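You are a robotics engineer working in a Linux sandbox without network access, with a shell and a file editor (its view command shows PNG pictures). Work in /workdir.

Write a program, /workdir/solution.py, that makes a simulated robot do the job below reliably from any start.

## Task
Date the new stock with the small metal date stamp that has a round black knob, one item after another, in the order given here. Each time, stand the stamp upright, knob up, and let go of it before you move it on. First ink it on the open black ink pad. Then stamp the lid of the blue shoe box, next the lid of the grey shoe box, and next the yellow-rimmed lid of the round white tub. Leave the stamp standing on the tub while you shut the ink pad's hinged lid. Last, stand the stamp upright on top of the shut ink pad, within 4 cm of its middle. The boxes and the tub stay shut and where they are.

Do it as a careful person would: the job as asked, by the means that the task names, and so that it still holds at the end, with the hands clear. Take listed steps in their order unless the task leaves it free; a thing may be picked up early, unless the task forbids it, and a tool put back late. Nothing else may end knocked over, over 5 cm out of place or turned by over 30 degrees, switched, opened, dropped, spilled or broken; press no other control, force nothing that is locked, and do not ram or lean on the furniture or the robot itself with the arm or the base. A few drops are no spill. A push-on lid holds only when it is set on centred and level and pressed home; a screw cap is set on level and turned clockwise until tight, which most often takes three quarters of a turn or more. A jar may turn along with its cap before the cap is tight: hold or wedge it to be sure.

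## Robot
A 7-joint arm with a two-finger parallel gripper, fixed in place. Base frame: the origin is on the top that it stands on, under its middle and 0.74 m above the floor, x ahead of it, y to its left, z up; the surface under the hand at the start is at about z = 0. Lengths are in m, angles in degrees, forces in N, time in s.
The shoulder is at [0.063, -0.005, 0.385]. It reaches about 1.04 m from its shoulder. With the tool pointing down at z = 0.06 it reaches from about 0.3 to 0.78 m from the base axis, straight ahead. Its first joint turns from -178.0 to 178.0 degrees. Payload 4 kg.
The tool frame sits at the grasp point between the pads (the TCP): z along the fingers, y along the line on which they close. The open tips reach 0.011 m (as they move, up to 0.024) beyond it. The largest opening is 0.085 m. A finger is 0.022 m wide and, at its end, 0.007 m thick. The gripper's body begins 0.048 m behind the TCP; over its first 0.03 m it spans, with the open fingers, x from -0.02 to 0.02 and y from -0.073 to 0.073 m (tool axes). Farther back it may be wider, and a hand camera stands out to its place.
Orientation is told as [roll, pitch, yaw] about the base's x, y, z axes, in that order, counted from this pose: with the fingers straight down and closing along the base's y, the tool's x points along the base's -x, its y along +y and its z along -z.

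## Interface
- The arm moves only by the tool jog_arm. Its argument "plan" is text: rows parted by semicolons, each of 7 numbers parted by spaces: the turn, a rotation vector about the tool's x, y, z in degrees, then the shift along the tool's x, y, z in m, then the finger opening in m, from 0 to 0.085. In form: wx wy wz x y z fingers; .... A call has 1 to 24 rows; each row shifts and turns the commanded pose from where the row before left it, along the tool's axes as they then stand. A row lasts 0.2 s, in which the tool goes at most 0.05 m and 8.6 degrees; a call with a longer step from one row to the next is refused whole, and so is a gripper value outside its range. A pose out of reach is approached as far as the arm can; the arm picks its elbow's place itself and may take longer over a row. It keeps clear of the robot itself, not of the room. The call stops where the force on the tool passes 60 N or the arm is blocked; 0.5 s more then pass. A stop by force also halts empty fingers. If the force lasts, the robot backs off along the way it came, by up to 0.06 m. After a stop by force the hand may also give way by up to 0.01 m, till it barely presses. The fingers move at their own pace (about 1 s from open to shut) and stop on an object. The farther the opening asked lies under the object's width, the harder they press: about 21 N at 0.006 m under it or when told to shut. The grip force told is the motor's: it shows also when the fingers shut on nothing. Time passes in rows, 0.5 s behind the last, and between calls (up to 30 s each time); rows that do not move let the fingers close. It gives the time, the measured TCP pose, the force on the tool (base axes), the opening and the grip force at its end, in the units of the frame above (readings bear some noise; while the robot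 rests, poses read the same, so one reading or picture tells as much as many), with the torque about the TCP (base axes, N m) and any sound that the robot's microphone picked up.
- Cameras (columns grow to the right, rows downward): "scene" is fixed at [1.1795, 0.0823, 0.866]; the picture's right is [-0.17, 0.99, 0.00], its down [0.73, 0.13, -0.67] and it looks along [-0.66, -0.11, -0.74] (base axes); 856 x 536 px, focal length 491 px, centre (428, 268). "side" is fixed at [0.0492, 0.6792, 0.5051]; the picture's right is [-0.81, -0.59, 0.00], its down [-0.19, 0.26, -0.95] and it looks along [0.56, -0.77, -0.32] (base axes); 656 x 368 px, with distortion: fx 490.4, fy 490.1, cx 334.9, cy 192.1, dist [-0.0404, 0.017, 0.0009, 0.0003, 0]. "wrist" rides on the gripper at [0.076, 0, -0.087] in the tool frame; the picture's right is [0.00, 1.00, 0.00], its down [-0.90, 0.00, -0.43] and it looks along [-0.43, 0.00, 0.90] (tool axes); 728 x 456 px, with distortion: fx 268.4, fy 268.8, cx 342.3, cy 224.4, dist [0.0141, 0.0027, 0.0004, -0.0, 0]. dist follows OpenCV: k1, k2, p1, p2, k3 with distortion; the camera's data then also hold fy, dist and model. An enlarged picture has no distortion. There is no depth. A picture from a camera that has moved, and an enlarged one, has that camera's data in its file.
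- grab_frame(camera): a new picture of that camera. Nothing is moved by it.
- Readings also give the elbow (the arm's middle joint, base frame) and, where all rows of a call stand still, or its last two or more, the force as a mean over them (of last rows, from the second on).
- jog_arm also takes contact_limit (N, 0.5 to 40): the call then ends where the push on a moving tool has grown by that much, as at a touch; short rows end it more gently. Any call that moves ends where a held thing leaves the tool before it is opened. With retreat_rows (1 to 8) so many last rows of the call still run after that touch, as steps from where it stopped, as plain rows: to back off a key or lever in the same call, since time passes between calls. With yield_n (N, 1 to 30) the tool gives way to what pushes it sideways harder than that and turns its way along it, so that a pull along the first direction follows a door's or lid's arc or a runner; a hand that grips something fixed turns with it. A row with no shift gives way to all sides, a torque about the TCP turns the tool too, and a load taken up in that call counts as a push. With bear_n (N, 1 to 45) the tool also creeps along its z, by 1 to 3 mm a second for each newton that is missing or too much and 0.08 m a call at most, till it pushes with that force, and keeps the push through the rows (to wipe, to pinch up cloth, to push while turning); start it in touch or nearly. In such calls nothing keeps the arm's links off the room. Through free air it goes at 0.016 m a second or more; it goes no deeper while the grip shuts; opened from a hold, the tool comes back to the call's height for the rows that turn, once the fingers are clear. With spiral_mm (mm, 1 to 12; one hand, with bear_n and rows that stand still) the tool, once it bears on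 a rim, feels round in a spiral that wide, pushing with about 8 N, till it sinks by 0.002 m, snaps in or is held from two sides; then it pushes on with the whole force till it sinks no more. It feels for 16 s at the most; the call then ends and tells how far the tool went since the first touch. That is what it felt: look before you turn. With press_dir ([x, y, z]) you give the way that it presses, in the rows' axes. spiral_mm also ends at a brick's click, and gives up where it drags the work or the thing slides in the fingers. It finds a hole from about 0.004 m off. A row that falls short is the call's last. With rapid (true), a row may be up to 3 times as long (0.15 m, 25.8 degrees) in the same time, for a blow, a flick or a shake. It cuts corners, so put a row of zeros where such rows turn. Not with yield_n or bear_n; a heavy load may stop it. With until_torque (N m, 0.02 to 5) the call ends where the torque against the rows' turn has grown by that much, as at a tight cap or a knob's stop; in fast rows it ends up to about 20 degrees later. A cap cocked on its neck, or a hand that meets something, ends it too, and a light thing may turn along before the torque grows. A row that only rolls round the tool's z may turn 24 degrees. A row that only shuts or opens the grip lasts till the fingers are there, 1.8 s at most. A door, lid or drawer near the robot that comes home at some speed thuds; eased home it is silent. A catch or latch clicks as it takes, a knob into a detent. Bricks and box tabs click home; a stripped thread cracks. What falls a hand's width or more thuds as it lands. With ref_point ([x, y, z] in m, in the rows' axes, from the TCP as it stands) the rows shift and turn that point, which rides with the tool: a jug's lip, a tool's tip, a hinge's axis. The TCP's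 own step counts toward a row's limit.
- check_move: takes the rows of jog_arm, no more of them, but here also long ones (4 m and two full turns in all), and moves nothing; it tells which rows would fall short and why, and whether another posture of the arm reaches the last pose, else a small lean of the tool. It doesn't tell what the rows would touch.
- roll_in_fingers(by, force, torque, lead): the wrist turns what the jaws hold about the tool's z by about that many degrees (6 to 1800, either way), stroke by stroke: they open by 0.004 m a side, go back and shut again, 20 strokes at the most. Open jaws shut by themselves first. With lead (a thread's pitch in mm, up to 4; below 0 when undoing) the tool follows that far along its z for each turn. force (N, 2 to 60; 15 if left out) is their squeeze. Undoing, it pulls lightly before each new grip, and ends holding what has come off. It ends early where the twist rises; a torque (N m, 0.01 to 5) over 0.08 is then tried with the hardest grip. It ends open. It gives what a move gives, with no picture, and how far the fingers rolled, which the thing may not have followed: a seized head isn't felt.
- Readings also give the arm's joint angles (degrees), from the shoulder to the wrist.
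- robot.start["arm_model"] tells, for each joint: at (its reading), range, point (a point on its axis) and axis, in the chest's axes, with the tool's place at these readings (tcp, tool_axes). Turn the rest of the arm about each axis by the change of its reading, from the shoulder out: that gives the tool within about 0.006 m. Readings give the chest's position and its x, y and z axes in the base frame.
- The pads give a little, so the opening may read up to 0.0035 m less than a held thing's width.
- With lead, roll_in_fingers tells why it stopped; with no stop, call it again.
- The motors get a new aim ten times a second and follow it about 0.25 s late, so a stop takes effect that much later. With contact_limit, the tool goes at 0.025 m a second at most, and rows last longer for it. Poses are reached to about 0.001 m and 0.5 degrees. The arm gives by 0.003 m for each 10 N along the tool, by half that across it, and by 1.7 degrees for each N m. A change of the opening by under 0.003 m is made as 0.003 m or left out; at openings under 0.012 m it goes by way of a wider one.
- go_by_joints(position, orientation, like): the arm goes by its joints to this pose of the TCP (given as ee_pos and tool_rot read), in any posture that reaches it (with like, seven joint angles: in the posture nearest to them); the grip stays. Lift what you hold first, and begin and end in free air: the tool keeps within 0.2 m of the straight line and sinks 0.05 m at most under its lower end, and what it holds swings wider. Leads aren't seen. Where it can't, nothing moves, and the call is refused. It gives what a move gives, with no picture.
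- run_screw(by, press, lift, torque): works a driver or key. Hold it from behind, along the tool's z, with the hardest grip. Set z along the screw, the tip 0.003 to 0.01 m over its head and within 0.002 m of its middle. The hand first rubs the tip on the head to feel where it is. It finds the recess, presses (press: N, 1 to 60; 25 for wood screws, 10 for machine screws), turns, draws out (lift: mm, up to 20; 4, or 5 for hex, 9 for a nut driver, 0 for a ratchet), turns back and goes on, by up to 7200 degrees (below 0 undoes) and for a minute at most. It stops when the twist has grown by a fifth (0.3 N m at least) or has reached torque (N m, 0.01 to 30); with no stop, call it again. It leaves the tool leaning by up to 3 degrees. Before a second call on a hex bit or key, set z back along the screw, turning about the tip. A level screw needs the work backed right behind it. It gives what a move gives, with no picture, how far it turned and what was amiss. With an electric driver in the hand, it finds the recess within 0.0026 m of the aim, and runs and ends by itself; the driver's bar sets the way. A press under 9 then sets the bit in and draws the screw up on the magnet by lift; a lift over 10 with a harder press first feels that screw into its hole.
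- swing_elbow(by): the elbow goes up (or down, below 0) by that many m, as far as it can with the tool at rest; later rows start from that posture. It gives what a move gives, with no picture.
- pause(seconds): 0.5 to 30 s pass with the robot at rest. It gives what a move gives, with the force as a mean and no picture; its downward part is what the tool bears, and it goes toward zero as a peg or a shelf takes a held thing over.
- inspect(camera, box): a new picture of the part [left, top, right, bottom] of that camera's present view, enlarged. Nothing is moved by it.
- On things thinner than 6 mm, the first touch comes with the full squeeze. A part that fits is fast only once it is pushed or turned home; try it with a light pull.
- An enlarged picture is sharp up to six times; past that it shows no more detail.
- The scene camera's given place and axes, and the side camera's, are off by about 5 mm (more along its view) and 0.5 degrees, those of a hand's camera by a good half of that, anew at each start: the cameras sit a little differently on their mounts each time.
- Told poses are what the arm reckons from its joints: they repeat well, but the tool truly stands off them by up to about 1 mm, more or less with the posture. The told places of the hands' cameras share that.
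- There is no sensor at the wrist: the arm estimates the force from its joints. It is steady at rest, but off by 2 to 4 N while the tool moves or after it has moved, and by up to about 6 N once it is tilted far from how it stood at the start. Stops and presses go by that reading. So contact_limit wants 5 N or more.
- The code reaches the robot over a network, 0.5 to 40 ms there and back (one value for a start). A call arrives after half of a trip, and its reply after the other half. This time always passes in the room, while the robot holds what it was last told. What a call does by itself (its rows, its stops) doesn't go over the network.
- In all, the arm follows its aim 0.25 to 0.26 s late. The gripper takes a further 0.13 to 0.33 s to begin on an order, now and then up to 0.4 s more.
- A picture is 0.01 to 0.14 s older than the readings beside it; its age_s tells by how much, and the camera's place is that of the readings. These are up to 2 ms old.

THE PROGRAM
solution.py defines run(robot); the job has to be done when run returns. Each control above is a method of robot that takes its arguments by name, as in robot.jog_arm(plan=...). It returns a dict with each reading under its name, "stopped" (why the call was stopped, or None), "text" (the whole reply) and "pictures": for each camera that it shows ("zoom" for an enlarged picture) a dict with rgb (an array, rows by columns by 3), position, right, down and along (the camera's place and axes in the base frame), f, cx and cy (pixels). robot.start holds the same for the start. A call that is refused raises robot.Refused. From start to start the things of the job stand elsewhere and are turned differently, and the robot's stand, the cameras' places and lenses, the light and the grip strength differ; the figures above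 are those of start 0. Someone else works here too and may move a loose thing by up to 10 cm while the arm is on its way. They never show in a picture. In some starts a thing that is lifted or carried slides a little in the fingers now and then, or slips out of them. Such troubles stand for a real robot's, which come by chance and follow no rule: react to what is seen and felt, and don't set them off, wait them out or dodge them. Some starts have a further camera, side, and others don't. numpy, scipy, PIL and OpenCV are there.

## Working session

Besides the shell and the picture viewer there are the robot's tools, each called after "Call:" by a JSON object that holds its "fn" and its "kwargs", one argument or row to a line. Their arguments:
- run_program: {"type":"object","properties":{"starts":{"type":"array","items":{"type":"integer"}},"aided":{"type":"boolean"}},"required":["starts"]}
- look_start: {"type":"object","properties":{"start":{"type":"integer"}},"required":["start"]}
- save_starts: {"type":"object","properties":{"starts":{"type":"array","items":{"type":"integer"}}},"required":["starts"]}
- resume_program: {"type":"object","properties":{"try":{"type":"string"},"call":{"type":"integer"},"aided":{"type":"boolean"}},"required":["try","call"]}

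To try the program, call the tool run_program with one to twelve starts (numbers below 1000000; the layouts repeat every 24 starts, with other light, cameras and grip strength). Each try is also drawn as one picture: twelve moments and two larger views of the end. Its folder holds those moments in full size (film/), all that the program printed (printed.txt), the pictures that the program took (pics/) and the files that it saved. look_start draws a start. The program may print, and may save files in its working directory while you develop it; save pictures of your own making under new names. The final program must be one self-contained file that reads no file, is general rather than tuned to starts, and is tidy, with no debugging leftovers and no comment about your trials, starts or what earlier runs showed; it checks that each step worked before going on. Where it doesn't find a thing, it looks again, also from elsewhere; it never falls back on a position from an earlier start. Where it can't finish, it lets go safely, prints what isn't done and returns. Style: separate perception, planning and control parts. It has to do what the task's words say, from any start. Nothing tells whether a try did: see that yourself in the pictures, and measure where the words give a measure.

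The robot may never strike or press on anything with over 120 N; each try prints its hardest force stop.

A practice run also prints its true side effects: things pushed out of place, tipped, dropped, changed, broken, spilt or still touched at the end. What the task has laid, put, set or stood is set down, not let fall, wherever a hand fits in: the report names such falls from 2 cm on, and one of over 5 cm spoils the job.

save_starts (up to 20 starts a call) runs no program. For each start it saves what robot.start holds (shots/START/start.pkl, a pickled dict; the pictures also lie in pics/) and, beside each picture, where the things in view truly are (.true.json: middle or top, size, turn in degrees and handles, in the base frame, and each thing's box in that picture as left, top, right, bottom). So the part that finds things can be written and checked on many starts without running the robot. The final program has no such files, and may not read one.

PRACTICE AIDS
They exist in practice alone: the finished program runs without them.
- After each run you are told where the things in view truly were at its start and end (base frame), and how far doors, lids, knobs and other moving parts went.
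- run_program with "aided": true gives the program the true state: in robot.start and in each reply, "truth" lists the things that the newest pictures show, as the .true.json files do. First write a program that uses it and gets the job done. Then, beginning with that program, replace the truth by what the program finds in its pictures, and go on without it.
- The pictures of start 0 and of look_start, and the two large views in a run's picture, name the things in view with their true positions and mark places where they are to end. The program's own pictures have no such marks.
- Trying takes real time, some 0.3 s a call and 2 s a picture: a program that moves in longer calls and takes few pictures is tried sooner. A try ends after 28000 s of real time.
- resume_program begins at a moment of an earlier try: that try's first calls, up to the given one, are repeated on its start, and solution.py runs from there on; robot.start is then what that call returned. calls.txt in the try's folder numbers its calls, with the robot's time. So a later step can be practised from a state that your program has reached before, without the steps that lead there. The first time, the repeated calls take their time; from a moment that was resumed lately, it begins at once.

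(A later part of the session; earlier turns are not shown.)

Call:
{"fn": "run_program", "kwargs": {
  "starts": [78,102,206,261,223,241,296,272,1200,263,237,284],
  "aided": true
}}

```text
start 78: the program ran to its end; ended at 217 s after 125 calls; force stops 0; side effects: none; picture: runs/049_start78/film.png
truly, at the start (base frame, m): date stamp middle [0.326, 0.24, 0.041], turned -114.0 degrees; ink pad middle [0.52, 0.215, 0.007], turned 164.0 degrees; box lid middle [0.82, -0.047, 0.102], turned -180.0 degrees; box lid middle [0.4, -0.047, 0.102], turned -180.0 degrees; lid middle [0.673, 0.187, 0.106], turned 69.0 degrees; ink pad lid middle [0.505, 0.163, 0.04], turned to 110.1 degrees (shut 0.0, open 180.0); shoe box middle [0.4, -0.047, 0.058], turned -180.0 degrees
truly, at the end (base frame, m): date stamp middle [0.521, 0.217, 0.056], turned 163.0 degrees; ink pad middle [0.52, 0.215, 0.007], turned 164.0 degrees; box lid middle [0.82, -0.047, 0.102], turned -180.0 degrees; box lid middle [0.4, -0.047, 0.102], turned -180.0 degrees; lid middle [0.673, 0.187, 0.106], turned 69.0 degrees; ink pad lid middle [0.52, 0.215, 0.014], turned to -0.0 degrees (shut 0.0, open 180.0); soda crystals tub middle [0.673, 0.187, 0.054], turned 69.0 degrees; shoe box middle [0.4, -0.047, 0.058], turned -180.0 degrees
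truly, parts that move: ink pad lid turns from 0 (shut) to 180 (open) degrees: 110.1 at the start, -0 to 110.1 on the way, -0 at the end
calls 125 pics 39 clock 217.2 cpu 41 {'take_stamp': 5, 'put_stamp': 5, 'push_stamp': 0, 'find': 0, 'shut_pad': 2, 'go_home': 1}

start 102: the program ran to its end; ended at 216 s after 127 calls; force stops 0; side effects: none; picture: runs/049_start102/film.png
truly, at the start (base frame, m): date stamp middle [0.326, 0.24, 0.041], turned -114.0 degrees; ink pad middle [0.52, 0.215, 0.007], turned 164.0 degrees; box lid middle [0.82, -0.047, 0.102], turned -180.0 degrees; box lid middle [0.4, -0.047, 0.102], turned -180.0 degrees; lid middle [0.673, 0.187, 0.106], turned 69.0 degrees; ink pad lid middle [0.505, 0.163, 0.04], turned to 110.1 degrees (shut 0.0, open 180.0); shoe box middle [0.4, -0.047, 0.058], turned -180.0 degrees; soda crystals tub middle [0.673, 0.187, 0.054], turned 69.0 degrees
truly, at the end (base frame, m): date stamp middle [0.521, 0.215, 0.056], turned 167.0 degrees; ink pad middle [0.52, 0.215, 0.007], turned 164.0 degrees; box lid middle [0.82, -0.047, 0.102], turned 180.0 degrees; box lid middle [0.4, -0.047, 0.102], turned 180.0 degrees; lid middle [0.673, 0.187, 0.106], turned 69.0 degrees; ink pad lid middle [0.52, 0.215, 0.014], turned to -0.0 degrees (shut 0.0, open 180.0); soda crystals tub middle [0.673, 0.187, 0.054], turned 69.0 degrees; shoe box middle [0.4, -0.047, 0.058], turned 180.0 degrees
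truly, parts that move: ink pad lid turns from 0 (shut) to 180 (open) degrees: 110.1 at the start, -0 to 110.1 on the way, -0 at the end
calls 127 pics 39 clock 215.6 cpu 38 {'take_stamp': 5, 'put_stamp': 5, 'push_stamp': 0, 'find': 0, 'shut_pad': 2, 'go_home': 1}

start 206: the program ran to its end; ended at 221 s after 131 calls; force stops 0; side effects: none; picture: runs/049_start206/film.png
truly, at the start (base frame, m): date stamp middle [0.427, 0.024, 0.041], turned -45.0 degrees; ink pad middle [0.679, 0.143, 0.007], turned 13.0 degrees; box lid middle [0.82, -0.139, 0.102], turned -180.0 degrees; box lid middle [0.4, -0.139, 0.102], turned -180.0 degrees; lid middle [0.86, 0.06, 0.106], turned 30.0 degrees; ink pad lid middle [0.667, 0.196, 0.04], turned to 110.1 degrees (shut 0.0, open 180.0); shoe box middle [0.4, -0.139, 0.058], turned -180.0 degrees
truly, at the end (base frame, m): date stamp middle [0.679, 0.144, 0.056], turned -135.0 degrees; ink pad middle [0.679, 0.143, 0.007], turned 13.0 degrees; box lid middle [0.82, -0.139, 0.102], turned 180.0 degrees; box lid middle [0.4, -0.139, 0.102], turned -180.0 degrees; lid middle [0.86, 0.06, 0.106], turned 30.0 degrees; ink pad lid middle [0.679, 0.143, 0.014], turned to -0.0 degrees (shut 0.0, open 180.0); soda crystals tub middle [0.86, 0.06, 0.054], turned 30.0 degrees; shoe box middle [0.82, -0.139, 0.058], turned 180.0 degrees; shoe box middle [0.4, -0.139, 0.058], turned -180.0 degrees
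truly, parts that move: ink pad lid turns from 0 (shut) to 180 (open) degrees: 110.1 at the start, -0 to 110.1 on the way, -0 at the end
calls 131 pics 39 clock 220.9 cpu 35 {'take_stamp': 5, 'put_stamp': 5, 'push_stamp': 0, 'find': 0, 'shut_pad': 2, 'go_home': 1}

start 261: the program ran to its end; ended at 412 s after 255 calls; force stops 0; side effects: none; picture: runs/049_start261/film.png
truly, at the start (base frame, m): date stamp middle [0.422, 0.406, 0.041], turned -155.0 degrees; ink pad middle [0.473, 0.092, 0.007], turned 132.0 degrees; box lid middle [0.278, -0.17, 0.102], turned 90.0 degrees; box lid middle [0.278, 0.25, 0.102], turned 90.0 degrees; lid middle [0.495, -0.218, 0.106], turned 16.0 degrees; ink pad lid middle [0.433, 0.056, 0.04], turned to 110.1 degrees (shut 0.0, open 180.0); soda crystals tub middle [0.495, -0.218, 0.054], turned 16.0 degrees; shoe box middle [0.278, -0.17, 0.058], turned 90.0 degrees
truly, at the end (base frame, m): date stamp middle [0.473, 0.092, 0.056], turned 152.0 degrees; ink pad middle [0.473, 0.092, 0.007], turned 132.0 degrees; box lid middle [0.278, -0.17, 0.102], turned 90.0 degrees; box lid middle [0.278, 0.25, 0.102], turned 90.0 degrees; lid middle [0.495, -0.218, 0.106], turned 16.0 degrees; ink pad lid middle [0.473, 0.092, 0.014], turned to -0.0 degrees (shut 0.0, open 180.0); shoe box middle [0.278, 0.25, 0.058], turned 90.0 degrees; soda crystals tub middle [0.495, -0.218, 0.054], turned 16.0 degrees
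truly, parts that move: ink pad lid turns from 0 (shut) to 180 (open) degrees: 110.1 at the start, -0 to 110.1 on the way, -0 at the end
NOTE 24 53.2 ['stopped in row 5: the held thing left the tool; the commanded pose is now the measured one']
SETBACK 24 53.2 travel_for the stamp has left the fingers
NOTE 48 97.3 ['heard: thud', 'stopped: the held thing left the tool; the commanded pose is now the measured one']
SETBACK 48 97.3 travel_for the stamp has left the fingers
NOTE 197 322.2 ['heard: thud', 'stopped: the held thing left the tool; the commanded pose is now the measured one']
SETBACK 197 322.2 travel_for the stamp has left the fingers
calls 255 pics 67 clock 412.3 cpu 70 {'take_stamp': 11, 'put_stamp': 10, 'push_stamp': 0, 'find': 3, 'shut_pad': 2, 'go_home': 1}

start 223: the program ran to its end; ended at 216 s after 129 calls; force stops 0; side effects: none; picture: runs/049_start223/film.png
truly, at the start (base frame, m): date stamp middle [0.564, 0.419, 0.041], turned -131.0 degrees; ink pad middle [0.552, 0.07, 0.007], turned -3.0 degrees; box lid middle [0.294, -0.17, 0.102], turned 90.0 degrees; box lid middle [0.294, 0.25, 0.102], turned 90.0 degrees; lid middle [0.481, -0.089, 0.106], turned -23.0 degrees; ink pad lid middle [0.555, 0.125, 0.04], turned to 110.1 degrees (shut 0.0, open 180.0); soda crystals tub middle [0.481, -0.089, 0.054], turned -23.0 degrees; shoe box middle [0.294, -0.17, 0.058], turned 90.0 degrees; shoe box middle [0.294, 0.25, 0.058], turned 90.0 degrees
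truly, at the end (base frame, m): date stamp middle [0.553, 0.07, 0.056], turned 136.0 degrees; ink pad middle [0.552, 0.07, 0.007], turned -3.0 degrees; box lid middle [0.294, -0.17, 0.102], turned 90.0 degrees; box lid middle [0.294, 0.25, 0.102], turned 90.0 degrees; lid middle [0.481, -0.089, 0.106], turned -23.0 degrees; ink pad lid middle [0.552, 0.07, 0.014], turned to -0.0 degrees (shut 0.0, open 180.0); soda crystals tub middle [0.481, -0.089, 0.054], turned -23.0 degrees; shoe box middle [0.294, 0.25, 0.058], turned 90.0 degrees; shoe box middle [0.294, -0.17, 0.058], turned 90.0 degrees
truly, parts that move: ink pad lid turns from 0 (shut) to 180 (open) degrees: 110.1 at the start, -0 to 110.1 on the way, -0 at the end
calls 129 pics 39 clock 215.5 cpu 40 {'take_stamp': 5, 'put_stamp': 5, 'push_stamp': 0, 'find': 0, 'shut_pad': 2, 'go_home': 1}

start 241: the program ran to its end; ended at 254 s after 145 calls; force stops 0; side effects: none; picture: runs/049_start241/film.png
truly, at the start (base frame, m): date stamp middle [0.367, -0.021, 0.041], turned 172.0 degrees; ink pad middle [0.459, 0.209, 0.007], turned 116.0 degrees; box lid middle [0.82, -0.277, 0.102], turned 180.0 degrees; box lid middle [0.4, -0.277, 0.102], turned 180.0 degrees; lid middle [0.677, -0.047, 0.106], turned 155.0 degrees; ink pad lid middle [0.41, 0.185, 0.04], turned to 110.1 degrees (shut 0.0, open 180.0); shoe box middle [0.4, -0.277, 0.058], turned 180.0 degrees; soda crystals tub middle [0.677, -0.047, 0.054], turned 155.0 degrees
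truly, at the end (base frame, m): date stamp middle [0.457, 0.209, 0.056], turned 54.0 degrees; ink pad middle [0.459, 0.209, 0.007], turned 116.0 degrees; box lid middle [0.82, -0.277, 0.102], turned 180.0 degrees; box lid middle [0.4, -0.277, 0.102], turned 180.0 degrees; lid middle [0.677, -0.047, 0.106], turned 155.0 degrees; ink pad lid middle [0.459, 0.209, 0.014], turned to -0.0 degrees (shut 0.0, open 180.0); soda crystals tub middle [0.677, -0.047, 0.054], turned 155.0 degrees
truly, parts that move: ink pad lid turns from 0 (shut) to 180 (open) degrees: 110.1 at the start, -0 to 110.1 on the way, -0 at the end
calls 145 pics 45 clock 254.2 cpu 36 {'take_stamp': 5, 'put_stamp': 5, 'push_stamp': 0, 'find': 1, 'shut_pad': 2, 'go_home': 1}

start 296: the program ran to its end; ended at 219 s after 139 calls; force stops 0; side effects: none; picture: runs/049_start296/film.png
truly, at the start (base frame, m): date stamp middle [0.353, 0.17, 0.041], turned 125.0 degrees; ink pad middle [0.613, 0.08, 0.007], turned -47.0 degrees; box lid middle [0.87, -0.116, 0.102], turned 180.0 degrees; box lid middle [0.45, -0.116, 0.102], turned 180.0 degrees; lid middle [0.964, 0.131, 0.106], turned 42.0 degrees; ink pad lid middle [0.653, 0.117, 0.04], turned to 110.1 degrees (shut 0.0, open 180.0); shoe box middle [0.45, -0.116, 0.058], turned 180.0 degrees
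truly, at the end (base frame, m): date stamp middle [0.614, 0.083, 0.056], turned 175.0 degrees; ink pad middle [0.613, 0.08, 0.007], turned -47.0 degrees; box lid middle [0.87, -0.116, 0.102], turned 180.0 degrees; box lid middle [0.45, -0.116, 0.102], turned 180.0 degrees; lid middle [0.964, 0.131, 0.106], turned 42.0 degrees; ink pad lid middle [0.613, 0.08, 0.014], turned to -0.0 degrees (shut 0.0, open 180.0); shoe box middle [0.45, -0.116, 0.058], turned 180.0 degrees; shoe box middle [0.87, -0.116, 0.058], turned 180.0 degrees
truly, parts that move: ink pad lid turns from 0 (shut) to 180 (open) degrees: 110.1 at the start, -0 to 110.1 on the way, -0 at the end
calls 139 pics 39 clock 218.5 cpu 35 {'take_stamp': 5, 'put_stamp': 5, 'push_stamp': 0, 'find': 0, 'shut_pad': 2, 'go_home': 1}

start 272: the program ran to its end; ended at 236 s after 139 calls; force stops 0; side effects: none; picture: runs/049_start272/film.png
truly, at the start (base frame, m): date stamp middle [0.353, 0.17, 0.041], turned 125.0 degrees; ink pad middle [0.613, 0.08, 0.007], turned -47.0 degrees; box lid middle [0.87, -0.116, 0.102], turned -180.0 degrees; box lid middle [0.45, -0.116, 0.102], turned -180.0 degrees; lid middle [0.964, 0.131, 0.106], turned 42.0 degrees; ink pad lid middle [0.653, 0.118, 0.04], turned to 110.1 degrees (shut 0.0, open 180.0); shoe box middle [0.45, -0.116, 0.058], turned -180.0 degrees
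truly, at the end (base frame, m): date stamp middle [0.611, 0.081, 0.056], turned -147.0 degrees; ink pad middle [0.613, 0.08, 0.007], turned -46.0 degrees; box lid middle [0.87, -0.116, 0.102], turned -180.0 degrees; box lid middle [0.45, -0.116, 0.102], turned -180.0 degrees; lid middle [0.964, 0.131, 0.106], turned 42.0 degrees; ink pad lid middle [0.613, 0.08, 0.014], turned to -0.0 degrees (shut 0.0, open 180.0); shoe box middle [0.45, -0.116, 0.058], turned -180.0 degrees; shoe box middle [0.87, -0.116, 0.058], turned -180.0 degrees
truly, parts that move: ink pad lid turns from 0 (shut) to 180 (open) degrees: 110.1 at the start, -0 to 110.1 on the way, -0 at the end
calls 139 pics 41 clock 235.9 cpu 37 {'take_stamp': 6, 'put_stamp': 5, 'push_stamp': 0, 'find': 0, 'shut_pad': 2, 'go_home': 1}

start 1200: the program ran to its end; ended at 208 s after 134 calls; force stops 0; side effects: none; picture: runs/049_start1200/film.png
truly, at the start (base frame, m): date stamp middle [0.336, -0.033, 0.041], turned 72.0 degrees; ink pad middle [0.565, 0.048, 0.007], turned -113.0 degrees; box lid middle [0.82, -0.303, 0.102], turned 180.0 degrees; box lid middle [0.4, -0.303, 0.102], turned 180.0 degrees; lid middle [0.792, 0.167, 0.106], turned 119.0 degrees; ink pad lid middle [0.615, 0.027, 0.04], turned to 110.1 degrees (shut 0.0, open 180.0); shoe box middle [0.4, -0.303, 0.058], turned 180.0 degrees; shoe box middle [0.82, -0.303, 0.058], turned 180.0 degrees
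truly, at the end (base frame, m): date stamp middle [0.564, 0.049, 0.056], turned -6.0 degrees; ink pad middle [0.565, 0.048, 0.007], turned -113.0 degrees; box lid middle [0.82, -0.303, 0.102], turned 180.0 degrees; box lid middle [0.4, -0.303, 0.102], turned 180.0 degrees; lid middle [0.792, 0.167, 0.106], turned 119.0 degrees; ink pad lid middle [0.565, 0.048, 0.014], turned to -0.0 degrees (shut 0.0, open 180.0); soda crystals tub middle [0.792, 0.167, 0.054], turned 119.0 degrees; shoe box middle [0.4, -0.303, 0.058], turned 180.0 degrees
truly, parts that move: ink pad lid turns from 0 (shut) to 180 (open) degrees: 110.1 at the start, -0 to 110.1 on the way, -0 at the end
calls 134 pics 39 clock 208.4 cpu 35 {'take_stamp': 5, 'put_stamp': 5, 'push_stamp': 0, 'find': 0, 'shut_pad': 2, 'go_home': 1}

start 263: the program ran to its end; ended at 250 s after 149 calls; force stops 0; side effects: none; picture: runs/049_start263/film.png
truly, at the start (base frame, m): date stamp middle [0.329, 0.176, 0.041], turned -8.0 degrees; ink pad middle [0.59, 0.54, 0.007], turned -152.0 degrees; box lid middle [0.769, 0.387, 0.102], turned -135.0 degrees; box lid middle [0.472, 0.09, 0.102], turned -135.0 degrees; lid middle [0.71, 0.711, 0.106], turned 13.0 degrees; ink pad lid middle [0.615, 0.492, 0.04], turned to 110.1 degrees (shut 0.0, open 180.0); green-striped trainer middle [0.363, -0.246, 0.447], turned -45.0 degrees; trail shoe middle [0.367, -0.252, 0.278], turned -44.0 degrees; shoe box middle [0.472, 0.09, 0.058], turned -135.0 degrees; green-striped trainer middle [0.283, -0.326, 0.446], turned -46.0 degrees; trail shoe middle [0.289, -0.333, 0.277], turned -46.0 degrees; mesh trainer middle [0.36, -0.259, 0.101], turned -44.0 degrees
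truly, at the end (base frame, m): date stamp middle [0.59, 0.54, 0.056], turned -105.0 degrees; ink pad middle [0.59, 0.541, 0.007], turned -152.0 degrees; box lid middle [0.769, 0.387, 0.102], turned -135.0 degrees; box lid middle [0.472, 0.09, 0.102], turned -135.0 degrees; lid middle [0.71, 0.711, 0.106], turned 13.0 degrees; ink pad lid middle [0.59, 0.541, 0.014], turned to -0.0 degrees (shut 0.0, open 180.0); shoe box middle [0.769, 0.387, 0.058], turned -135.0 degrees; soda crystals tub middle [0.71, 0.711, 0.054], turned 13.0 degrees; shoe box middle [0.472, 0.09, 0.058], turned -135.0 degrees
truly, parts that move: ink pad lid turns from 0 (shut) to 180 (open) degrees: 110.1 at the start, -0 to 110.1 on the way, -0 at the end
calls 149 pics 39 clock 250.1 cpu 35 {'take_stamp': 5, 'put_stamp': 5, 'push_stamp': 0, 'find': 0, 'shut_pad': 2, 'go_home': 1}

start 237: the program ran to its end; ended at 192 s after 126 calls; force stops 0; side effects: none; picture: runs/049_start237/film.png
truly, at the start (base frame, m): date stamp middle [0.422, 0.406, 0.041], turned -155.0 degrees; ink pad middle [0.473, 0.092, 0.007], turned 132.0 degrees; box lid middle [0.278, -0.17, 0.102], turned 90.0 degrees; box lid middle [0.278, 0.25, 0.102], turned 90.0 degrees; lid middle [0.495, -0.218, 0.106], turned 16.0 degrees; ink pad lid middle [0.433, 0.056, 0.04], turned to 110.1 degrees (shut 0.0, open 180.0); soda crystals tub middle [0.495, -0.218, 0.054], turned 16.0 degrees; shoe box middle [0.278, -0.17, 0.058], turned 90.0 degrees
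truly, at the end (base frame, m): date stamp middle [0.474, 0.093, 0.056], turned 161.0 degrees; ink pad middle [0.473, 0.092, 0.007], turned 132.0 degrees; box lid middle [0.278, -0.17, 0.102], turned 90.0 degrees; box lid middle [0.278, 0.25, 0.102], turned 90.0 degrees; lid middle [0.495, -0.218, 0.106], turned 16.0 degrees; ink pad lid middle [0.473, 0.092, 0.014], turned to -0.0 degrees (shut 0.0, open 180.0); shoe box middle [0.278, 0.25, 0.058], turned 90.0 degrees; soda crystals tub middle [0.495, -0.218, 0.054], turned 16.0 degrees; shoe box middle [0.278, -0.17, 0.058], turned 90.0 degrees
truly, parts that move: ink pad lid turns from 0 (shut) to 180 (open) degrees: 110.1 at the start, -0 to 110.1 on the way, -0 at the end
calls 126 pics 39 clock 192.1 cpu 41 {'take_stamp': 5, 'put_stamp': 5, 'push_stamp': 0, 'find': 0, 'shut_pad': 2, 'go_home': 1}

start 284: the program ran to its end; ended at 213 s after 130 calls; force stops 0; side effects: none; picture: runs/049_start284/film.png
truly, at the start (base frame, m): date stamp middle [0.343, 0.009, 0.041], turned -84.0 degrees; ink pad middle [0.622, 0.055, 0.007], turned 13.0 degrees; box lid middle [0.875, -0.27, 0.102], turned 180.0 degrees; box lid middle [0.455, -0.27, 0.102], turned 180.0 degrees; lid middle [0.837, 0.017, 0.106], turned 122.0 degrees; ink pad lid middle [0.61, 0.108, 0.04], turned to 110.1 degrees (shut 0.0, open 180.0); shoe box middle [0.455, -0.27, 0.058], turned 180.0 degrees; soda crystals tub middle [0.837, 0.017, 0.054], turned 122.0 degrees
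truly, at the end (base frame, m): date stamp middle [0.623, 0.054, 0.056], turned -31.0 degrees; ink pad middle [0.622, 0.055, 0.007], turned 13.0 degrees; box lid middle [0.875, -0.27, 0.102], turned 180.0 degrees; box lid middle [0.455, -0.27, 0.102], turned 180.0 degrees; lid middle [0.837, 0.017, 0.106], turned 122.0 degrees; ink pad lid middle [0.622, 0.055, 0.014], turned to -0.0 degrees (shut 0.0, open 180.0); soda crystals tub middle [0.837, 0.017, 0.054], turned 122.0 degrees; shoe box middle [0.455, -0.27, 0.058], turned 180.0 degrees
truly, parts that move: ink pad lid turns from 0 (shut) to 180 (open) degrees: 110.1 at the start, -0 to 110.1 on the way, -0 at the end
calls 130 pics 39 clock 212.8 cpu 35 {'take_stamp': 5, 'put_stamp': 5, 'push_stamp': 0, 'find': 0, 'shut_pad': 2, 'go_home': 1}
```

```bash
cd /workdir && cp -r src /tmp/src_c9a; grep -v "^   [0-9]" runs/049_start241/log.txt | cut -c1-210 | head -60; echo; grep -v "^   [0-9]" runs/049_start272/log.txt | grep -n "still_there\|take_stamp" | cut -c1-200 | head -20
```

```text
<< candidates(BlueBox([0.0, 0.0, 0.0] yaw 0), [.., .., ..], None) -> [[0.800, BlueBox([0.811, -0.282, 0.0] yaw -0 ERR [-9, -5] tyaw 180.0)], [0.642, BlueBox([0.829, -0.291, 0.0] yaw 1 ERR [9, -14] tyaw 180.0)],
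<< candidates(GreyBox([0.0, 0.0, 0.0] yaw 0), [.., .., ..], None) -> [[0.756, GreyBox([0.391, -0.281, 0.0] yaw -0 ERR [-9, -4] tyaw 180.0)], [0.706, GreyBox([0.406, -0.288, 0.0] yaw -0 ERR [6, -11] tyaw 180.0)]
<< candidates(Tub([0.0, 0.0, 0.0] yaw 0), [.., .., ..], None) -> [[0.759, Tub([0.67, -0.052, 0.0] yaw 0 ERR [-7, -5] tyaw 155.0)], [0.747, Tub([0.679, -0.047, 0.0] yaw 0 ERR [2, 0] tyaw 155.0)], [0.333, Tub([0.
<< candidates(Pad([0.0, 0.0, 0.0] yaw 0 lid 105), [.., .., ..]) -> [[0.664, Pad([0.46, 0.206, 0.0] yaw 116 lid 110 ERR [1, -3] tyaw 116.0 tlid 110.1)], [0.590, Pad([0.455, 0.203, 0.0] yaw 117 lid 106 ERR [-4, -
<< candidates(Stamp([0.0, 0.0, 0.0] yaw 0 tilt 0 dir 0), [.., .., ..]) -> [[0.683, Stamp([0.368, -0.022, 0.0] yaw 171 tilt 0 dir 0 ERR [1, -1, -1] tyaw 172.0 ttilt 0)], [0.558, Stamp([0.358, -0.024, 0.0] yaw 16
<< discover([.., .., ..]) -> None 
      BlueBox([0.811, -0.282, 0.0] yaw -0 ERR [-9, -5] tyaw 180.0)
      GreyBox([0.391, -0.281, 0.0] yaw -0 ERR [-9, -4] tyaw 180.0)
      Tub([0.67, -0.052, 0.0] yaw 0 ERR [-7, -5] tyaw 155.0)
      Pad([0.46, 0.206, 0.0] yaw 116 lid 110 ERR [1, -3] tyaw 116.0 tlid 110.1)
      Stamp([0.368, -0.022, 0.0] yaw 171 tilt 0 dir 0 ERR [1, -1, -1] tyaw 172.0 ttilt 0) 6.1s
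>> go_home(0.000)
<< go_home -> None  0.0s
<< candidates(Pad([0.0, 0.0, 0.0] yaw 0 lid 105), [.., .., ..]) -> [[0.689, Pad([0.457, 0.208, 0.0] yaw 116 lid 108 ERR [-2, -1] tyaw 116.0 tlid 110.1)], [0.612, Pad([0.448, 0.202, 0.0] yaw 117 lid 101 ERR [-11
<< candidates(Stamp([0.0, 0.0, 0.0] yaw 0 tilt 0 dir 0), [.., .., ..]) -> [[0.557, Stamp([0.365, -0.022, 0.0] yaw 173 tilt 0 dir 0 ERR [-2, -1, -1] tyaw 172.0 ttilt 0)], [0.533, Stamp([0.361, -0.024, 0.0] yaw 1
<< discover([.., .., ..]) -> None 
      BlueBox([0.811, -0.282, 0.0] yaw -0 ERR [-9, -5] tyaw 180.0)
      GreyBox([0.391, -0.281, 0.0] yaw -0 ERR [-9, -4] tyaw 180.0)
      Tub([0.67, -0.052, 0.0] yaw 0 ERR [-7, -5] tyaw 155.0)
      Pad([0.457, 0.208, 0.0] yaw 116 lid 108 ERR [-2, -1] tyaw 116.0 tlid 110.1)
      Stamp([0.365, -0.022, 0.0] yaw 173 tilt 0 dir 0 ERR [-2, -1, -1] tyaw 172.0 ttilt 0) 6.2s
<< review(wrist) -> .. 
      BlueBox([0.82, -0.273, 0.0] yaw 0 ERR [0, 4] tyaw 180.0)
      GreyBox([0.4, -0.277, 0.0] yaw 0 ERR [0, 0] tyaw 180.0)
      Tub([0.676, -0.046, 0.0] yaw 0 ERR [-1, 1] tyaw 155.0)
      Pad([0.457, 0.208, 0.0] yaw 116 lid 108 ERR [-2, -1] tyaw 116.0 tlid 110.1)
      Stamp([0.365, -0.022, 0.0] yaw 173 tilt 0 dir 0 ERR [-2, -1, -1] tyaw 172.0 ttilt 0) 0.3s
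>> inspect_pad()
<< travel_for(array(4, 6)) -> [0.443, 0.144, 0.174, 77.67, 20.0, 0.0]  0.0s
<< measure(Pad([0.457, 0.208, 0.0] yaw 116 lid 108)) -> [0.806, Pad([0.457, 0.208, 0.0] yaw 116 lid 109 ERR [-2, -1] tyaw 116.0 tlid 110.1)]  0.6s
<< sight(Pad) -> True  0.6s
<< measure_lid() -> None Pad([0.457, 0.208, 0.0] yaw 116 lid 109 ERR [-2, -1] tyaw 116.0 tlid 110.1) 0.5s
<< inspect_pad -> None  1.2s
>> take_stamp(Pad)
<< review(scene) -> .. 
      BlueBox([0.82, -0.273, 0.0] yaw 0 ERR [0, 4] tyaw 180.0)
      GreyBox([0.4, -0.277, 0.0] yaw 0 ERR [0, 0] tyaw 180.0)
      Tub([0.676, -0.046, 0.0] yaw 0 ERR [-1, 1] tyaw 155.0)
      Pad([0.457, 0.208, 0.0] yaw 116 lid 109 ERR [-2, -1] tyaw 116.0 tlid 110.1)
      Stamp([0.365, -0.022, 0.0] yaw 173 tilt 0 dir 0 ERR [-2, -1, -1] tyaw 172.0 ttilt 0) 0.2s
<< travel_for(..) -> Move([0.365, -0.022, 0.07, -4.149, -25.0, 0.0] Hold(height=0.07, width=0.03, opening=0.052) False)  0.9s
<< measure(Stamp([0.365, -0.022, 0.0] yaw 173 tilt 0 dir 0)) -> [0.720, Stamp([0.367, -0.02, 0.0] yaw 172 tilt 0 dir 0 ERR [0, 1, -1] tyaw 172.0 ttilt 0)]  0.8s
<< sight(Stamp) -> True  0.8s
<< still_there(Stamp) -> True  0.8s
<< take_stamp -> None  2.0s
>> put_stamp(Pad)
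<< travel_for(..) -> [Move([0.457, 0.208, 0.083, -22.285, -25.0, 0.0] None True), [0.457, 0.208, 0.163, -22.285, -25.0, 0.0]]  0.1s
<< measure(Pad([0.457, 0.208, 0.0] yaw 116 lid 109)) -> [0.744, Pad([0.458, 0.209, 0.0] yaw 115 lid 106 ERR [-1, 0] tyaw 116.0 tlid 110.1)]  0.7s
<< sight(Pad) -> True  0.7s
<< travel_for([[0.458, 0.209, 0.113, -22.285, -25.0, 0.0]]) -> [0.458, 0.209, 0.113, -22.285, -25.0, 0.0]  0.0s
>> set_down([0.458, 0.209, 0.083, -22.285, -25.0, 0.0], 0.010)
<< set_down -> None  0.0s
<< measure(Stamp([0.458, 0.209, 0.013] yaw 153 tilt 0 dir -52)) -> [0.714, Stamp([0.459, 0.209, 0.013] yaw 155 tilt 0 dir -51 ERR [1, 1, -1] tyaw 154.0 ttilt 0)]  1.0s
<< sight(Stamp) -> True  1.0s
<< review(wrist) -> .. 
      BlueBox([0.82, -0.273, 0.0] yaw 0 ERR [0, 4] tyaw 180.0)
      GreyBox([0.4, -0.277, 0.0] yaw 0 ERR [0, 0] tyaw 180.0)
      Tub([0.676, -0.046, 0.0] yaw 0 ERR [-1, 1] tyaw 155.0)
      Pad([0.458, 0.209, 0.0] yaw 116 lid 107 ERR [-1, 0] tyaw 116.0 tlid 110.1)
      Stamp([0.459, 0.209, 0.013] yaw 155 tilt 0 dir -51 ERR [1, 1, -1] tyaw 154.0 ttilt 0) 0.1s

34:>> take_stamp(Pad)
44:<< still_there(Stamp) -> False  0.8s
45:<< take_stamp -> None  2.3s
46:>> take_stamp(Pad)
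56:<< still_there(Stamp) -> True  0.9s
57:<< take_stamp -> None  2.3s
74:>> take_stamp(BlueBox)
84:<< still_there(Stamp) -> True  0.7s
85:<< take_stamp -> None  2.1s
102:>> take_stamp(GreyBox)
112:<< still_there(Stamp) -> True  0.6s
113:<< take_stamp -> None  1.5s
130:>> take_stamp(Tub)
140:<< still_there(Stamp) -> True  0.9s
141:<< take_stamp -> None  1.6s
174:<< still_there(Pad) -> True  0.6s
190:>> take_stamp(Pad)
200:<< still_there(Stamp) -> True  0.9s
201:<< take_stamp -> None  1.6s
```

```bash
cd /workdir && for n in 78 102 206 261 223 241 296 272; do echo "== $n"; grep "^   [0-9]" runs/049_start$n/log.txt | head -4 | cut -c1-170; done
```

```text
== 78
   1 swi 9.6 [0.4593, -0.0041, 0.4047] [0.0, 0.0, 0.0] 0.0852 [138, -18, 129, 93, 14, 76, 169] [2, -1, 0]  ['out of reach, approached as far as the arm can: row 1']
   2 go_ 24.8 [0.4642, 0.057, 0.3928] [-6.0, -3.5, 68.7] 0.0852 [10, 10, 3, 99, -1, 65, -118] [0, -2, 0]  
   3 go_ 28.5 [0.4581, 0.119, 0.3852] [-11.6, 6.4, 136.2] 0.0852 [14, 7, -3, 104, 0, 55, -60] [1, -2, -1]  
   4 go_ 32.3 [0.4392, 0.1794, 0.3798] [0.3, 20.1, -154.7] 0.0852 [19, 4, -7, 111, 1, 45, -1] [1, -2, 0]  
== 102
   1 swi 9.3 [0.4602, -0.0072, 0.3708] [0.1, -0.1, 0.0] 0.0851 [137, -20, 127, 98, 17, 71, 166] [-1, 0, -2]  ['out of reach, approached as far as the arm can: row 1']
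   2 go_ 24.4 [0.4645, 0.0552, 0.3716] [-5.9, -3.4, 68.8] 0.0851 [8, 11, 1, 101, 0, 61, -119] [-4, -1, -1]  
   3 go_ 28.1 [0.4578, 0.1179, 0.3742] [-11.5, 6.6, 136.3] 0.0851 [16, 8, 0, 106, 0, 53, -59] [-1, -3, -2]  
   4 go_ 31.8 [0.4403, 0.1796, 0.3795] [0.1, 20.2, -154.4] 0.0851 [22, 4, -4, 111, 0, 44, 0] [-3, -2, -1]  
== 206
   1 swi 9.3 [0.4593, -0.0118, 0.4002] [0.0, 0.0, 0.1] 0.0851 [137, -18, 130, 94, 14, 75, 170] [0, 0, -1]  ['out of reach, approached as far as the arm can: row 1']
   2 go_ 24.5 [0.4679, 0.0108, 0.3899] [-5.8, -3.4, 63.1] 0.0851 [4, 10, 4, 99, -1, 64, -117] [1, 0, -1]  
   3 go_ 28.2 [0.4736, 0.0349, 0.3832] [-11.6, 6.7, 124.9] 0.0851 [1, 7, -4, 105, 0, 54, -60] [0, -2, -2]  
   4 go_ 31.9 [0.4758, 0.0588, 0.3802] [0.0, 20.0, -171.8] 0.0851 [3, 4, -5, 111, 0, 45, 0] [0, -1, -1]  
== 261
   1 swi 9.9 [0.4582, 0.0088, 0.3905] [0.0, -0.1, 0.0] 0.0852 [144, -16, 136, 95, 12, 73, 169] [-1, 1, 0]  ['out of reach, approached as far as the arm can: row 1']
   2 go_ 16.9 [0.4657, 0.0357, 0.384] [5.8, -3.4, -55.7] 0.0852 [5, 10, 0, 100, 0, 63, 120] [-1, 0, 4]  
   3 go_ 20.6 [0.4693, 0.0644, 0.3803] [11.6, 6.6, -110.9] 0.0852 [12, 7, 4, 106, -1, 54, 60] [1, -2, 3]  
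   4 go_ 24.3 [0.4704, 0.0927, 0.3797] [0.0, 19.9, -167.3] 0.0852 [18, 4, 6, 111, -1, 45, 1] [1, 0, 2]  
== 223
   1 swi 9.8 [0.446, 0.0049, 0.363] [0.0, 0.1, -0.2] 0.0852 [31, 15, 39, 100, -10, 68, -170] [-1, 0, 0]  ['out of reach, approached as far as the arm can: row 1']
   2 go_ 25.1 [0.4566, 0.0401, 0.3652] [5.9, -3.4, -55.3] 0.0852 [3, 10, -3, 104, 1, 60, 119] [0, 0, 0]  
   3 go_ 28.8 [0.4624, 0.0758, 0.3712] [11.5, 6.6, -108.9] 0.0852 [11, 7, 1, 107, 0, 52, 60] [-1, -1, 1]  
   4 go_ 32.5 [0.4647, 0.1143, 0.3797] [-0.1, 19.8, -164.4] 0.0852 [18, 4, 3, 111, -1, 45, 1] [2, 1, 1]  
== 241
   1 swi 8.5 [0.4289, -0.0529, 0.3764] [0.0, 0.0, 0.0] 0.0853 [36, 15, 57, 102, -13, 71, -156] [1, 1, -1]  ['out of reach, approached as far as the arm can: row 1']
   2 go_ 11.6 [0.4487, -0.024, 0.374] [-6.1, -2.8, 61.9] 0.0853 [-2, 8, 2, 104, 0, 61, -114] [-1, 0, 1]  
   3 go_ 15.2 [0.465, 0.0077, 0.375] [-11.2, 7.2, 123.3] 0.0853 [1, 6, 0, 107, 0, 53, -57] [-2, 0, 0]  
   4 go_ 18.8 [0.478, 0.0425, 0.3798] [0.1, 20.1, -174.0] 0.0853 [0, 4, -6, 111, 1, 45, 0] [1, -1, 1]  
== 296
   1 swi 9.1 [0.4475, 0.1066, 0.4053] [0.1, -0.1, -0.1] 0.0852 [-16, 18, -43, 90, 12, 76, 152] [1, -1, -1]  ['out of reach, approached as far as the arm can: row 1']
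   2 go_ 12.0 [0.4568, 0.102, 0.394] [6.1, -2.2, -56.1] 0.0852 [13, 10, -1, 98, 0, 65, 110] [3, -2, 0]  
   3 go_ 15.4 [0.4643, 0.0981, 0.3853] [10.9, 7.5, -110.8] 0.0852 [17, 7, 4, 104, -1, 55, 56] [2, 2, 1]  
   4 go_ 18.9 [0.4695, 0.0923, 0.3797] [0.3, 20.1, -167.0] 0.0852 [15, 4, 3, 111, 0, 45, 1] [2, -2, 0]  
== 272
   1 swi 9.2 [0.5009, -0.0015, 0.3645] [-0.1, 0.0, 0.0] 0.0851 [-20, 23, -28, 89, 11, 71, 170] [1, 0, 0]  ['out of reach, approached as far as the arm can: row 1']
   2 go_ 24.4 [0.4947, 0.0303, 0.3693] [-6.0, -3.2, 64.2] 0.0851 [5, 15, 1, 97, 0, 62, -120] [0, 0, -1]  
   3 go_ 28.1 [0.4838, 0.0607, 0.3746] [-11.4, 6.8, 127.6] 0.0851 [8, 9, 0, 104, 0, 54, -60] [1, -2, 0]  
   4 go_ 31.9 [0.47, 0.0897, 0.3798] [0.1, 19.9, -167.5] 0.0851 [10, 4, -2, 111, 0, 45, 0] [-1, -2, 0]  
```

```bash
cd /workdir && grep -n ">> find" runs/049_start241/log.txt; L=$(grep -n ">> find" runs/049_start241/log.txt | head -1 | cut -d: -f1); sed -n "$((L-26)),$((L+40))p" runs/049_start241/log.txt | cut -c1-260; grep -B12 -A1 "still_there(Stamp) -> False" runs/049_start272/log.txt | cut -c1-230
```

```text
126:>> find(BlueBox([0.82, -0.273, 0.0] yaw 0))
      Pad([0.458, 0.209, 0.0] yaw 116 lid 107 ERR [-1, 0] tyaw 116.0 tlid 110.1)
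      Stamp([0.459, 0.209, 0.013] yaw 155 tilt 0 dir -51 ERR [1, 1, -1] tyaw 154.0 ttilt 0) 0.8s
   34 go_ 68.3 [0.5143, 0.1958, 0.165] [-0.1, -35.2, 167.6] 0.0517 [14, 63, -1, 57, -14, 92, -23] [1, 1, -3]  
<< travel_for(..) -> Move([0.459, 0.209, 0.083, -12.359, -35.0, 0.0] Hold(height=0.07, width=0.03, opening=0.052) False)  0.9s
   35 inspect {'camera': 'wrist', 'box': [228, 95, 455, 322]}
<< measure(Stamp([0.459, 0.209, 0.013] yaw 155 tilt 0 dir -51)) -> [0.697, Stamp([0.458, 0.208, 0.013] yaw 156 tilt 0 dir -50 ERR [0, 0, -1] tyaw 154.0 ttilt 0)]  1.0s
<< sight(Stamp) -> True  1.0s
<< still_there(Stamp) -> True  1.0s
   36 jog 70.9 [0.4806, 0.204, 0.1154] [-0.1, -34.8, 167.6] 0.0517 [15, 64, -1, 67, -15, 81, -22] [2, 1, 0]  
   37 jog 73.2 [0.458, 0.208, 0.0824] [0.0, -34.9, 168.0] 0.0517 [16, 65, -2, 72, -15, 75, -21] [1, 0, 0]  
   38 jog 74.5 [0.4582, 0.2079, 0.0826] [0.0, -34.9, 168.0] 0.0295 [16, 65, -2, 72, -15, 75, -21] [1, -1, 0]  
<< take_stamp -> None  2.6s
>> put_stamp(BlueBox)
   39 jog 76.8 [0.4587, 0.2084, 0.277] [0.0, -35.0, 168.0] 0.0295 [16, 48, -2, 67, -15, 96, -27] [1, -1, 1]  
   40 go_ 80.0 [0.6098, 0.0779, 0.2317] [-5.9, -12.7, -149.3] 0.0295 [7, 53, -2, 57, 1, 84, 22] [0, 0, -1]  
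   41 go_ 83.1 [0.7369, -0.0895, 0.2327] [7.5, -12.7, -106.8] 0.0293 [-2, 57, 0, 48, 15, 72, 71] [-1, 1, -2]  
   42 go_ 86.3 [0.8202, -0.273, 0.2778] [0.4, -35.0, -60.1] 0.0288 [-10, 62, 0, 38, 31, 60, 119] [-1, 0, -3]  
   43 jog 87.4 [0.8198, -0.2727, 0.2306] [-0.3, -35.1, -59.7] 0.0288 [-10, 64, 1, 41, 32, 55, 116] [0, 1, -1]  
<< travel_for(..) -> [Move([0.82, -0.273, 0.19, 120.258, -35.0, 0.0] None True), [0.82, -0.273, 0.23, 120.258, -35.0, 0.0]]  0.2s
   44 grab_frame {'camera': 'wrist'}
<< measure(BlueBox([0.82, -0.273, 0.0] yaw 0)) -> [0.395, BlueBox([0.82, -0.278, 0.0] yaw 0 ERR [0, -1] tyaw 180.0)]  0.3s
   45 grab_frame {'camera': 'wrist'}
<< candidates(BlueBox([0.82, -0.273, 0.0] yaw 0), [..]) -> [[0.386, BlueBox([0.82, -0.278, 0.0] yaw 0 ERR [0, -1] tyaw 180.0)]]  0.1s
   46 grab_frame {'camera': 'wrist'}
<< measure(BlueBox([0.82, -0.278, 0.0] yaw 0)) -> [0.385, BlueBox([0.82, -0.278, 0.0] yaw 0 ERR [0, -1] tyaw 180.0)]  0.2s
<< sight(BlueBox) -> False  0.6s
>> find(BlueBox([0.82, -0.273, 0.0] yaw 0))
   47 jog 89.1 [0.8202, -0.2732, 0.2446] [-0.4, -35.2, -59.6] 0.0288 [-10, 64, 0, 40, 32, 56, 117] [-2, 0, 0]  
   48 go_ 93.0 [0.7647, -0.2564, 0.3291] [28.8, -1.3, -129.7] 0.0288 [-14, 47, 1, 56, 15, 52, 59] [-1, 2, -1]  
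   49 go_ 96.6 [0.6965, -0.2288, 0.4126] [0.1, 29.7, 160.6] 0.0288 [-20, 31, 0, 71, 0, 48, 1] [0, 0, 0]  
   50 grab_frame {'camera': 'wrist'}
<< review(wrist) -> .. 
      BlueBox([0.818, -0.276, 0.0] yaw 0 ERR [-2, 1] tyaw 180.0)
      GreyBox([0.4, -0.277, 0.0] yaw 0 ERR [0, 0] tyaw 180.0)
      Tub([0.676, -0.046, 0.0] yaw 0 ERR [-1, 1] tyaw 155.0)
      Pad([0.458, 0.209, 0.0] yaw 116 lid 107 ERR [-1, 0] tyaw 116.0 tlid 110.1) 0.1s
   51 grab_frame {'camera': 'scene'}
   52 grab_frame {'camera': 'side'}
<< candidates(BlueBox([0.82, -0.273, 0.0] yaw 0), [.., .., ..], 6) -> [[0.804, BlueBox([0.818, -0.276, 0.0] yaw 0 ERR [-2, 1] tyaw 180.0)], [0.797, BlueBox([0.811, -0.282, 0.0] yaw -0 ERR [-9, -5] tyaw 180.0)], [0.628, BlueBox([0.828, -0.29, 0.0] yaw 1 ERR [8,
>> examine(BlueBox([0.818, -0.276, 0.0] yaw 0))
   53 go_ 98.2 [0.6814, -0.2265, 0.4659] [0.0, 30.2, 160.0] 0.0288 [-20, 27, 0, 68, 0, 55, 0] [0, 1, 0]  
   54 grab_frame {'camera': 'wrist'}
<< measure(BlueBox([0.818, -0.276, 0.0] yaw 0)) -> [0.794, BlueBox([0.82, -0.276, 0.0] yaw 0 ERR [0, 1] tyaw 180.0)]  0.2s
<< examine -> [0.794, BlueBox([0.82, -0.276, 0.0] yaw 0 ERR [0, 1] tyaw 180.0)]  0.2s
<< find -> None  0.7s
   55 go_ 102.1 [0.7585, -0.2616, 0.362] [29.2, -1.1, -130.6] 0.0288 [-16, 45, 0, 54, 16, 56, 59] [0, 1, 0]  
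   56 go_ 106.0 [0.8196, -0.2764, 0.2508] [0.3, -35.1, -60.1] 0.0288 [-10, 63, 0, 40, 32, 56, 118] [-1, 3, -1]  
   57 jog 107.1 [0.8198, -0.2768, 0.2191] [-0.2, -34.7, -59.4] 0.0288 [-11, 65, 0, 42, 32, 54, 116] [-1, 1, -1]  
<< travel_for([[0.82, -0.276, 0.22, 120.258, -35.0, 0.0]]) -> [0.82, -0.276, 0.22, 120.258, -35.0, 0.0]  0.0s
>> set_down([0.82, -0.276, 0.19, 120.258, -35.0, 0.0], 0.010)
   58 jog 109.6 [0.8194, -0.2772, 0.1943] [-0.2, -34.8, -59.3] 0.0288 [-10, 66, 1, 43, 33, 51, 115] [-1, 1, -2] stopped in row 10: the force on the tool changed by as much as was asked; the commanded pose now lies on the row's line, as far along as the tool go
   59 jog 110.9 [0.8194, -0.2772, 0.1941] [-0.2, -34.8, -59.3] 0.0524 [-10, 66, 1, 43, 33, 51, 115] [-1, 2, -2]  
   60 jog 112.6 [0.7908, -0.2268, 0.2759] [-0.2, -34.8, -59.3] 0.0524 [-6, 55, 1, 52, 33, 55, 112] [0, 1, -2]  
<< set_down -> None  0.0s
   61 inspect {'camera': 'wrist', 'box': [230, 93, 454, 317]}
<< measure(Stamp([0.82, -0.276, 0.12] yaw -72 tilt 0 dir 12)) -> [0.666, Stamp([0.814, -0.282, 0.12] yaw -72 tilt 0 dir 12 ERR [-2, 1, 0] tyaw -73.0 ttilt 0)]  0.9s
<< sight(Stamp) -> True  0.9s
   62 grab_frame {'camera': 'wrist'}
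<< review(wrist) -> .. 
      BlueBox([0.82, -0.276, 0.0] yaw 0 ERR [0, 1] tyaw 180.0)
      GreyBox([0.4, -0.277, 0.0] yaw 0 ERR [0, 0] tyaw 180.0)
      Tub([0.676, -0.046, 0.0] yaw 0 ERR [-1, 1] tyaw 155.0)
      Pad([0.458, 0.209, 0.0] yaw 116 lid 107 ERR [-1, 0] tyaw 116.0 tlid 110.1)
      Stamp([0.814, -0.282, 0.12] yaw -72 tilt 0 dir 12 ERR [-2, 1, 0] tyaw -73.0 ttilt 0) 0.0s
<< put_stamp -> True  2.5s
>> take_stamp(GreyBox)
   63 grab_frame {'camera': 'scene'}
<< review(scene) -> .. 
      BlueBox([0.872, -0.119, 0.0] yaw -0 ERR [2, -3] tyaw -180.0)
      GreyBox([0.449, -0.119, 0.0] yaw -0 ERR [-1, -3] tyaw -180.0)
      Tub([0.974, 0.133, 0.0] yaw 0 ERR [10, 2] tyaw 42.0)
      Pad([0.612, 0.079, 0.0] yaw -47 lid 111 ERR [-1, -1] tyaw -47.0 tlid 110.1)
      Stamp([0.36, 0.169, 0.0] yaw 125 tilt 0 dir 0 ERR [7, -1, 0] tyaw 125.0 ttilt 0) 0.2s
   14 jog 44.3 [0.5817, 0.0759, 0.1827] [0.0, 10.1, -171.6] 0.0525 [8, 38, 0, 99, 0, 33, 0] [0, 0, 0]  
   15 go_ 48.2 [0.3817, 0.1422, 0.1642] [0.1, -19.9, 129.2] 0.0525 [9, 35, 1, 116, -26, 43, -38] [0, 0, 1]  
<< travel_for(..) -> Move([0.36, 0.169, 0.07, -50.67, -20.0, 0.0] Hold(height=0.07, width=0.03, opening=0.052) False)  1.3s
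   16 inspect {'camera': 'wrist', 'box': [228, 95, 454, 322]}
<< measure(Stamp([0.36, 0.169, 0.0] yaw 125 tilt 0 dir 0)) -> [0.769, Stamp([0.352, 0.17, 0.0] yaw 126 tilt 0 dir 0 ERR [-1, 0, 0] tyaw 125.0 ttilt 0)]  0.8s
<< sight(Stamp) -> True  0.8s
<< still_there(Stamp) -> False  0.8s
<< take_stamp -> None  2.3s
```

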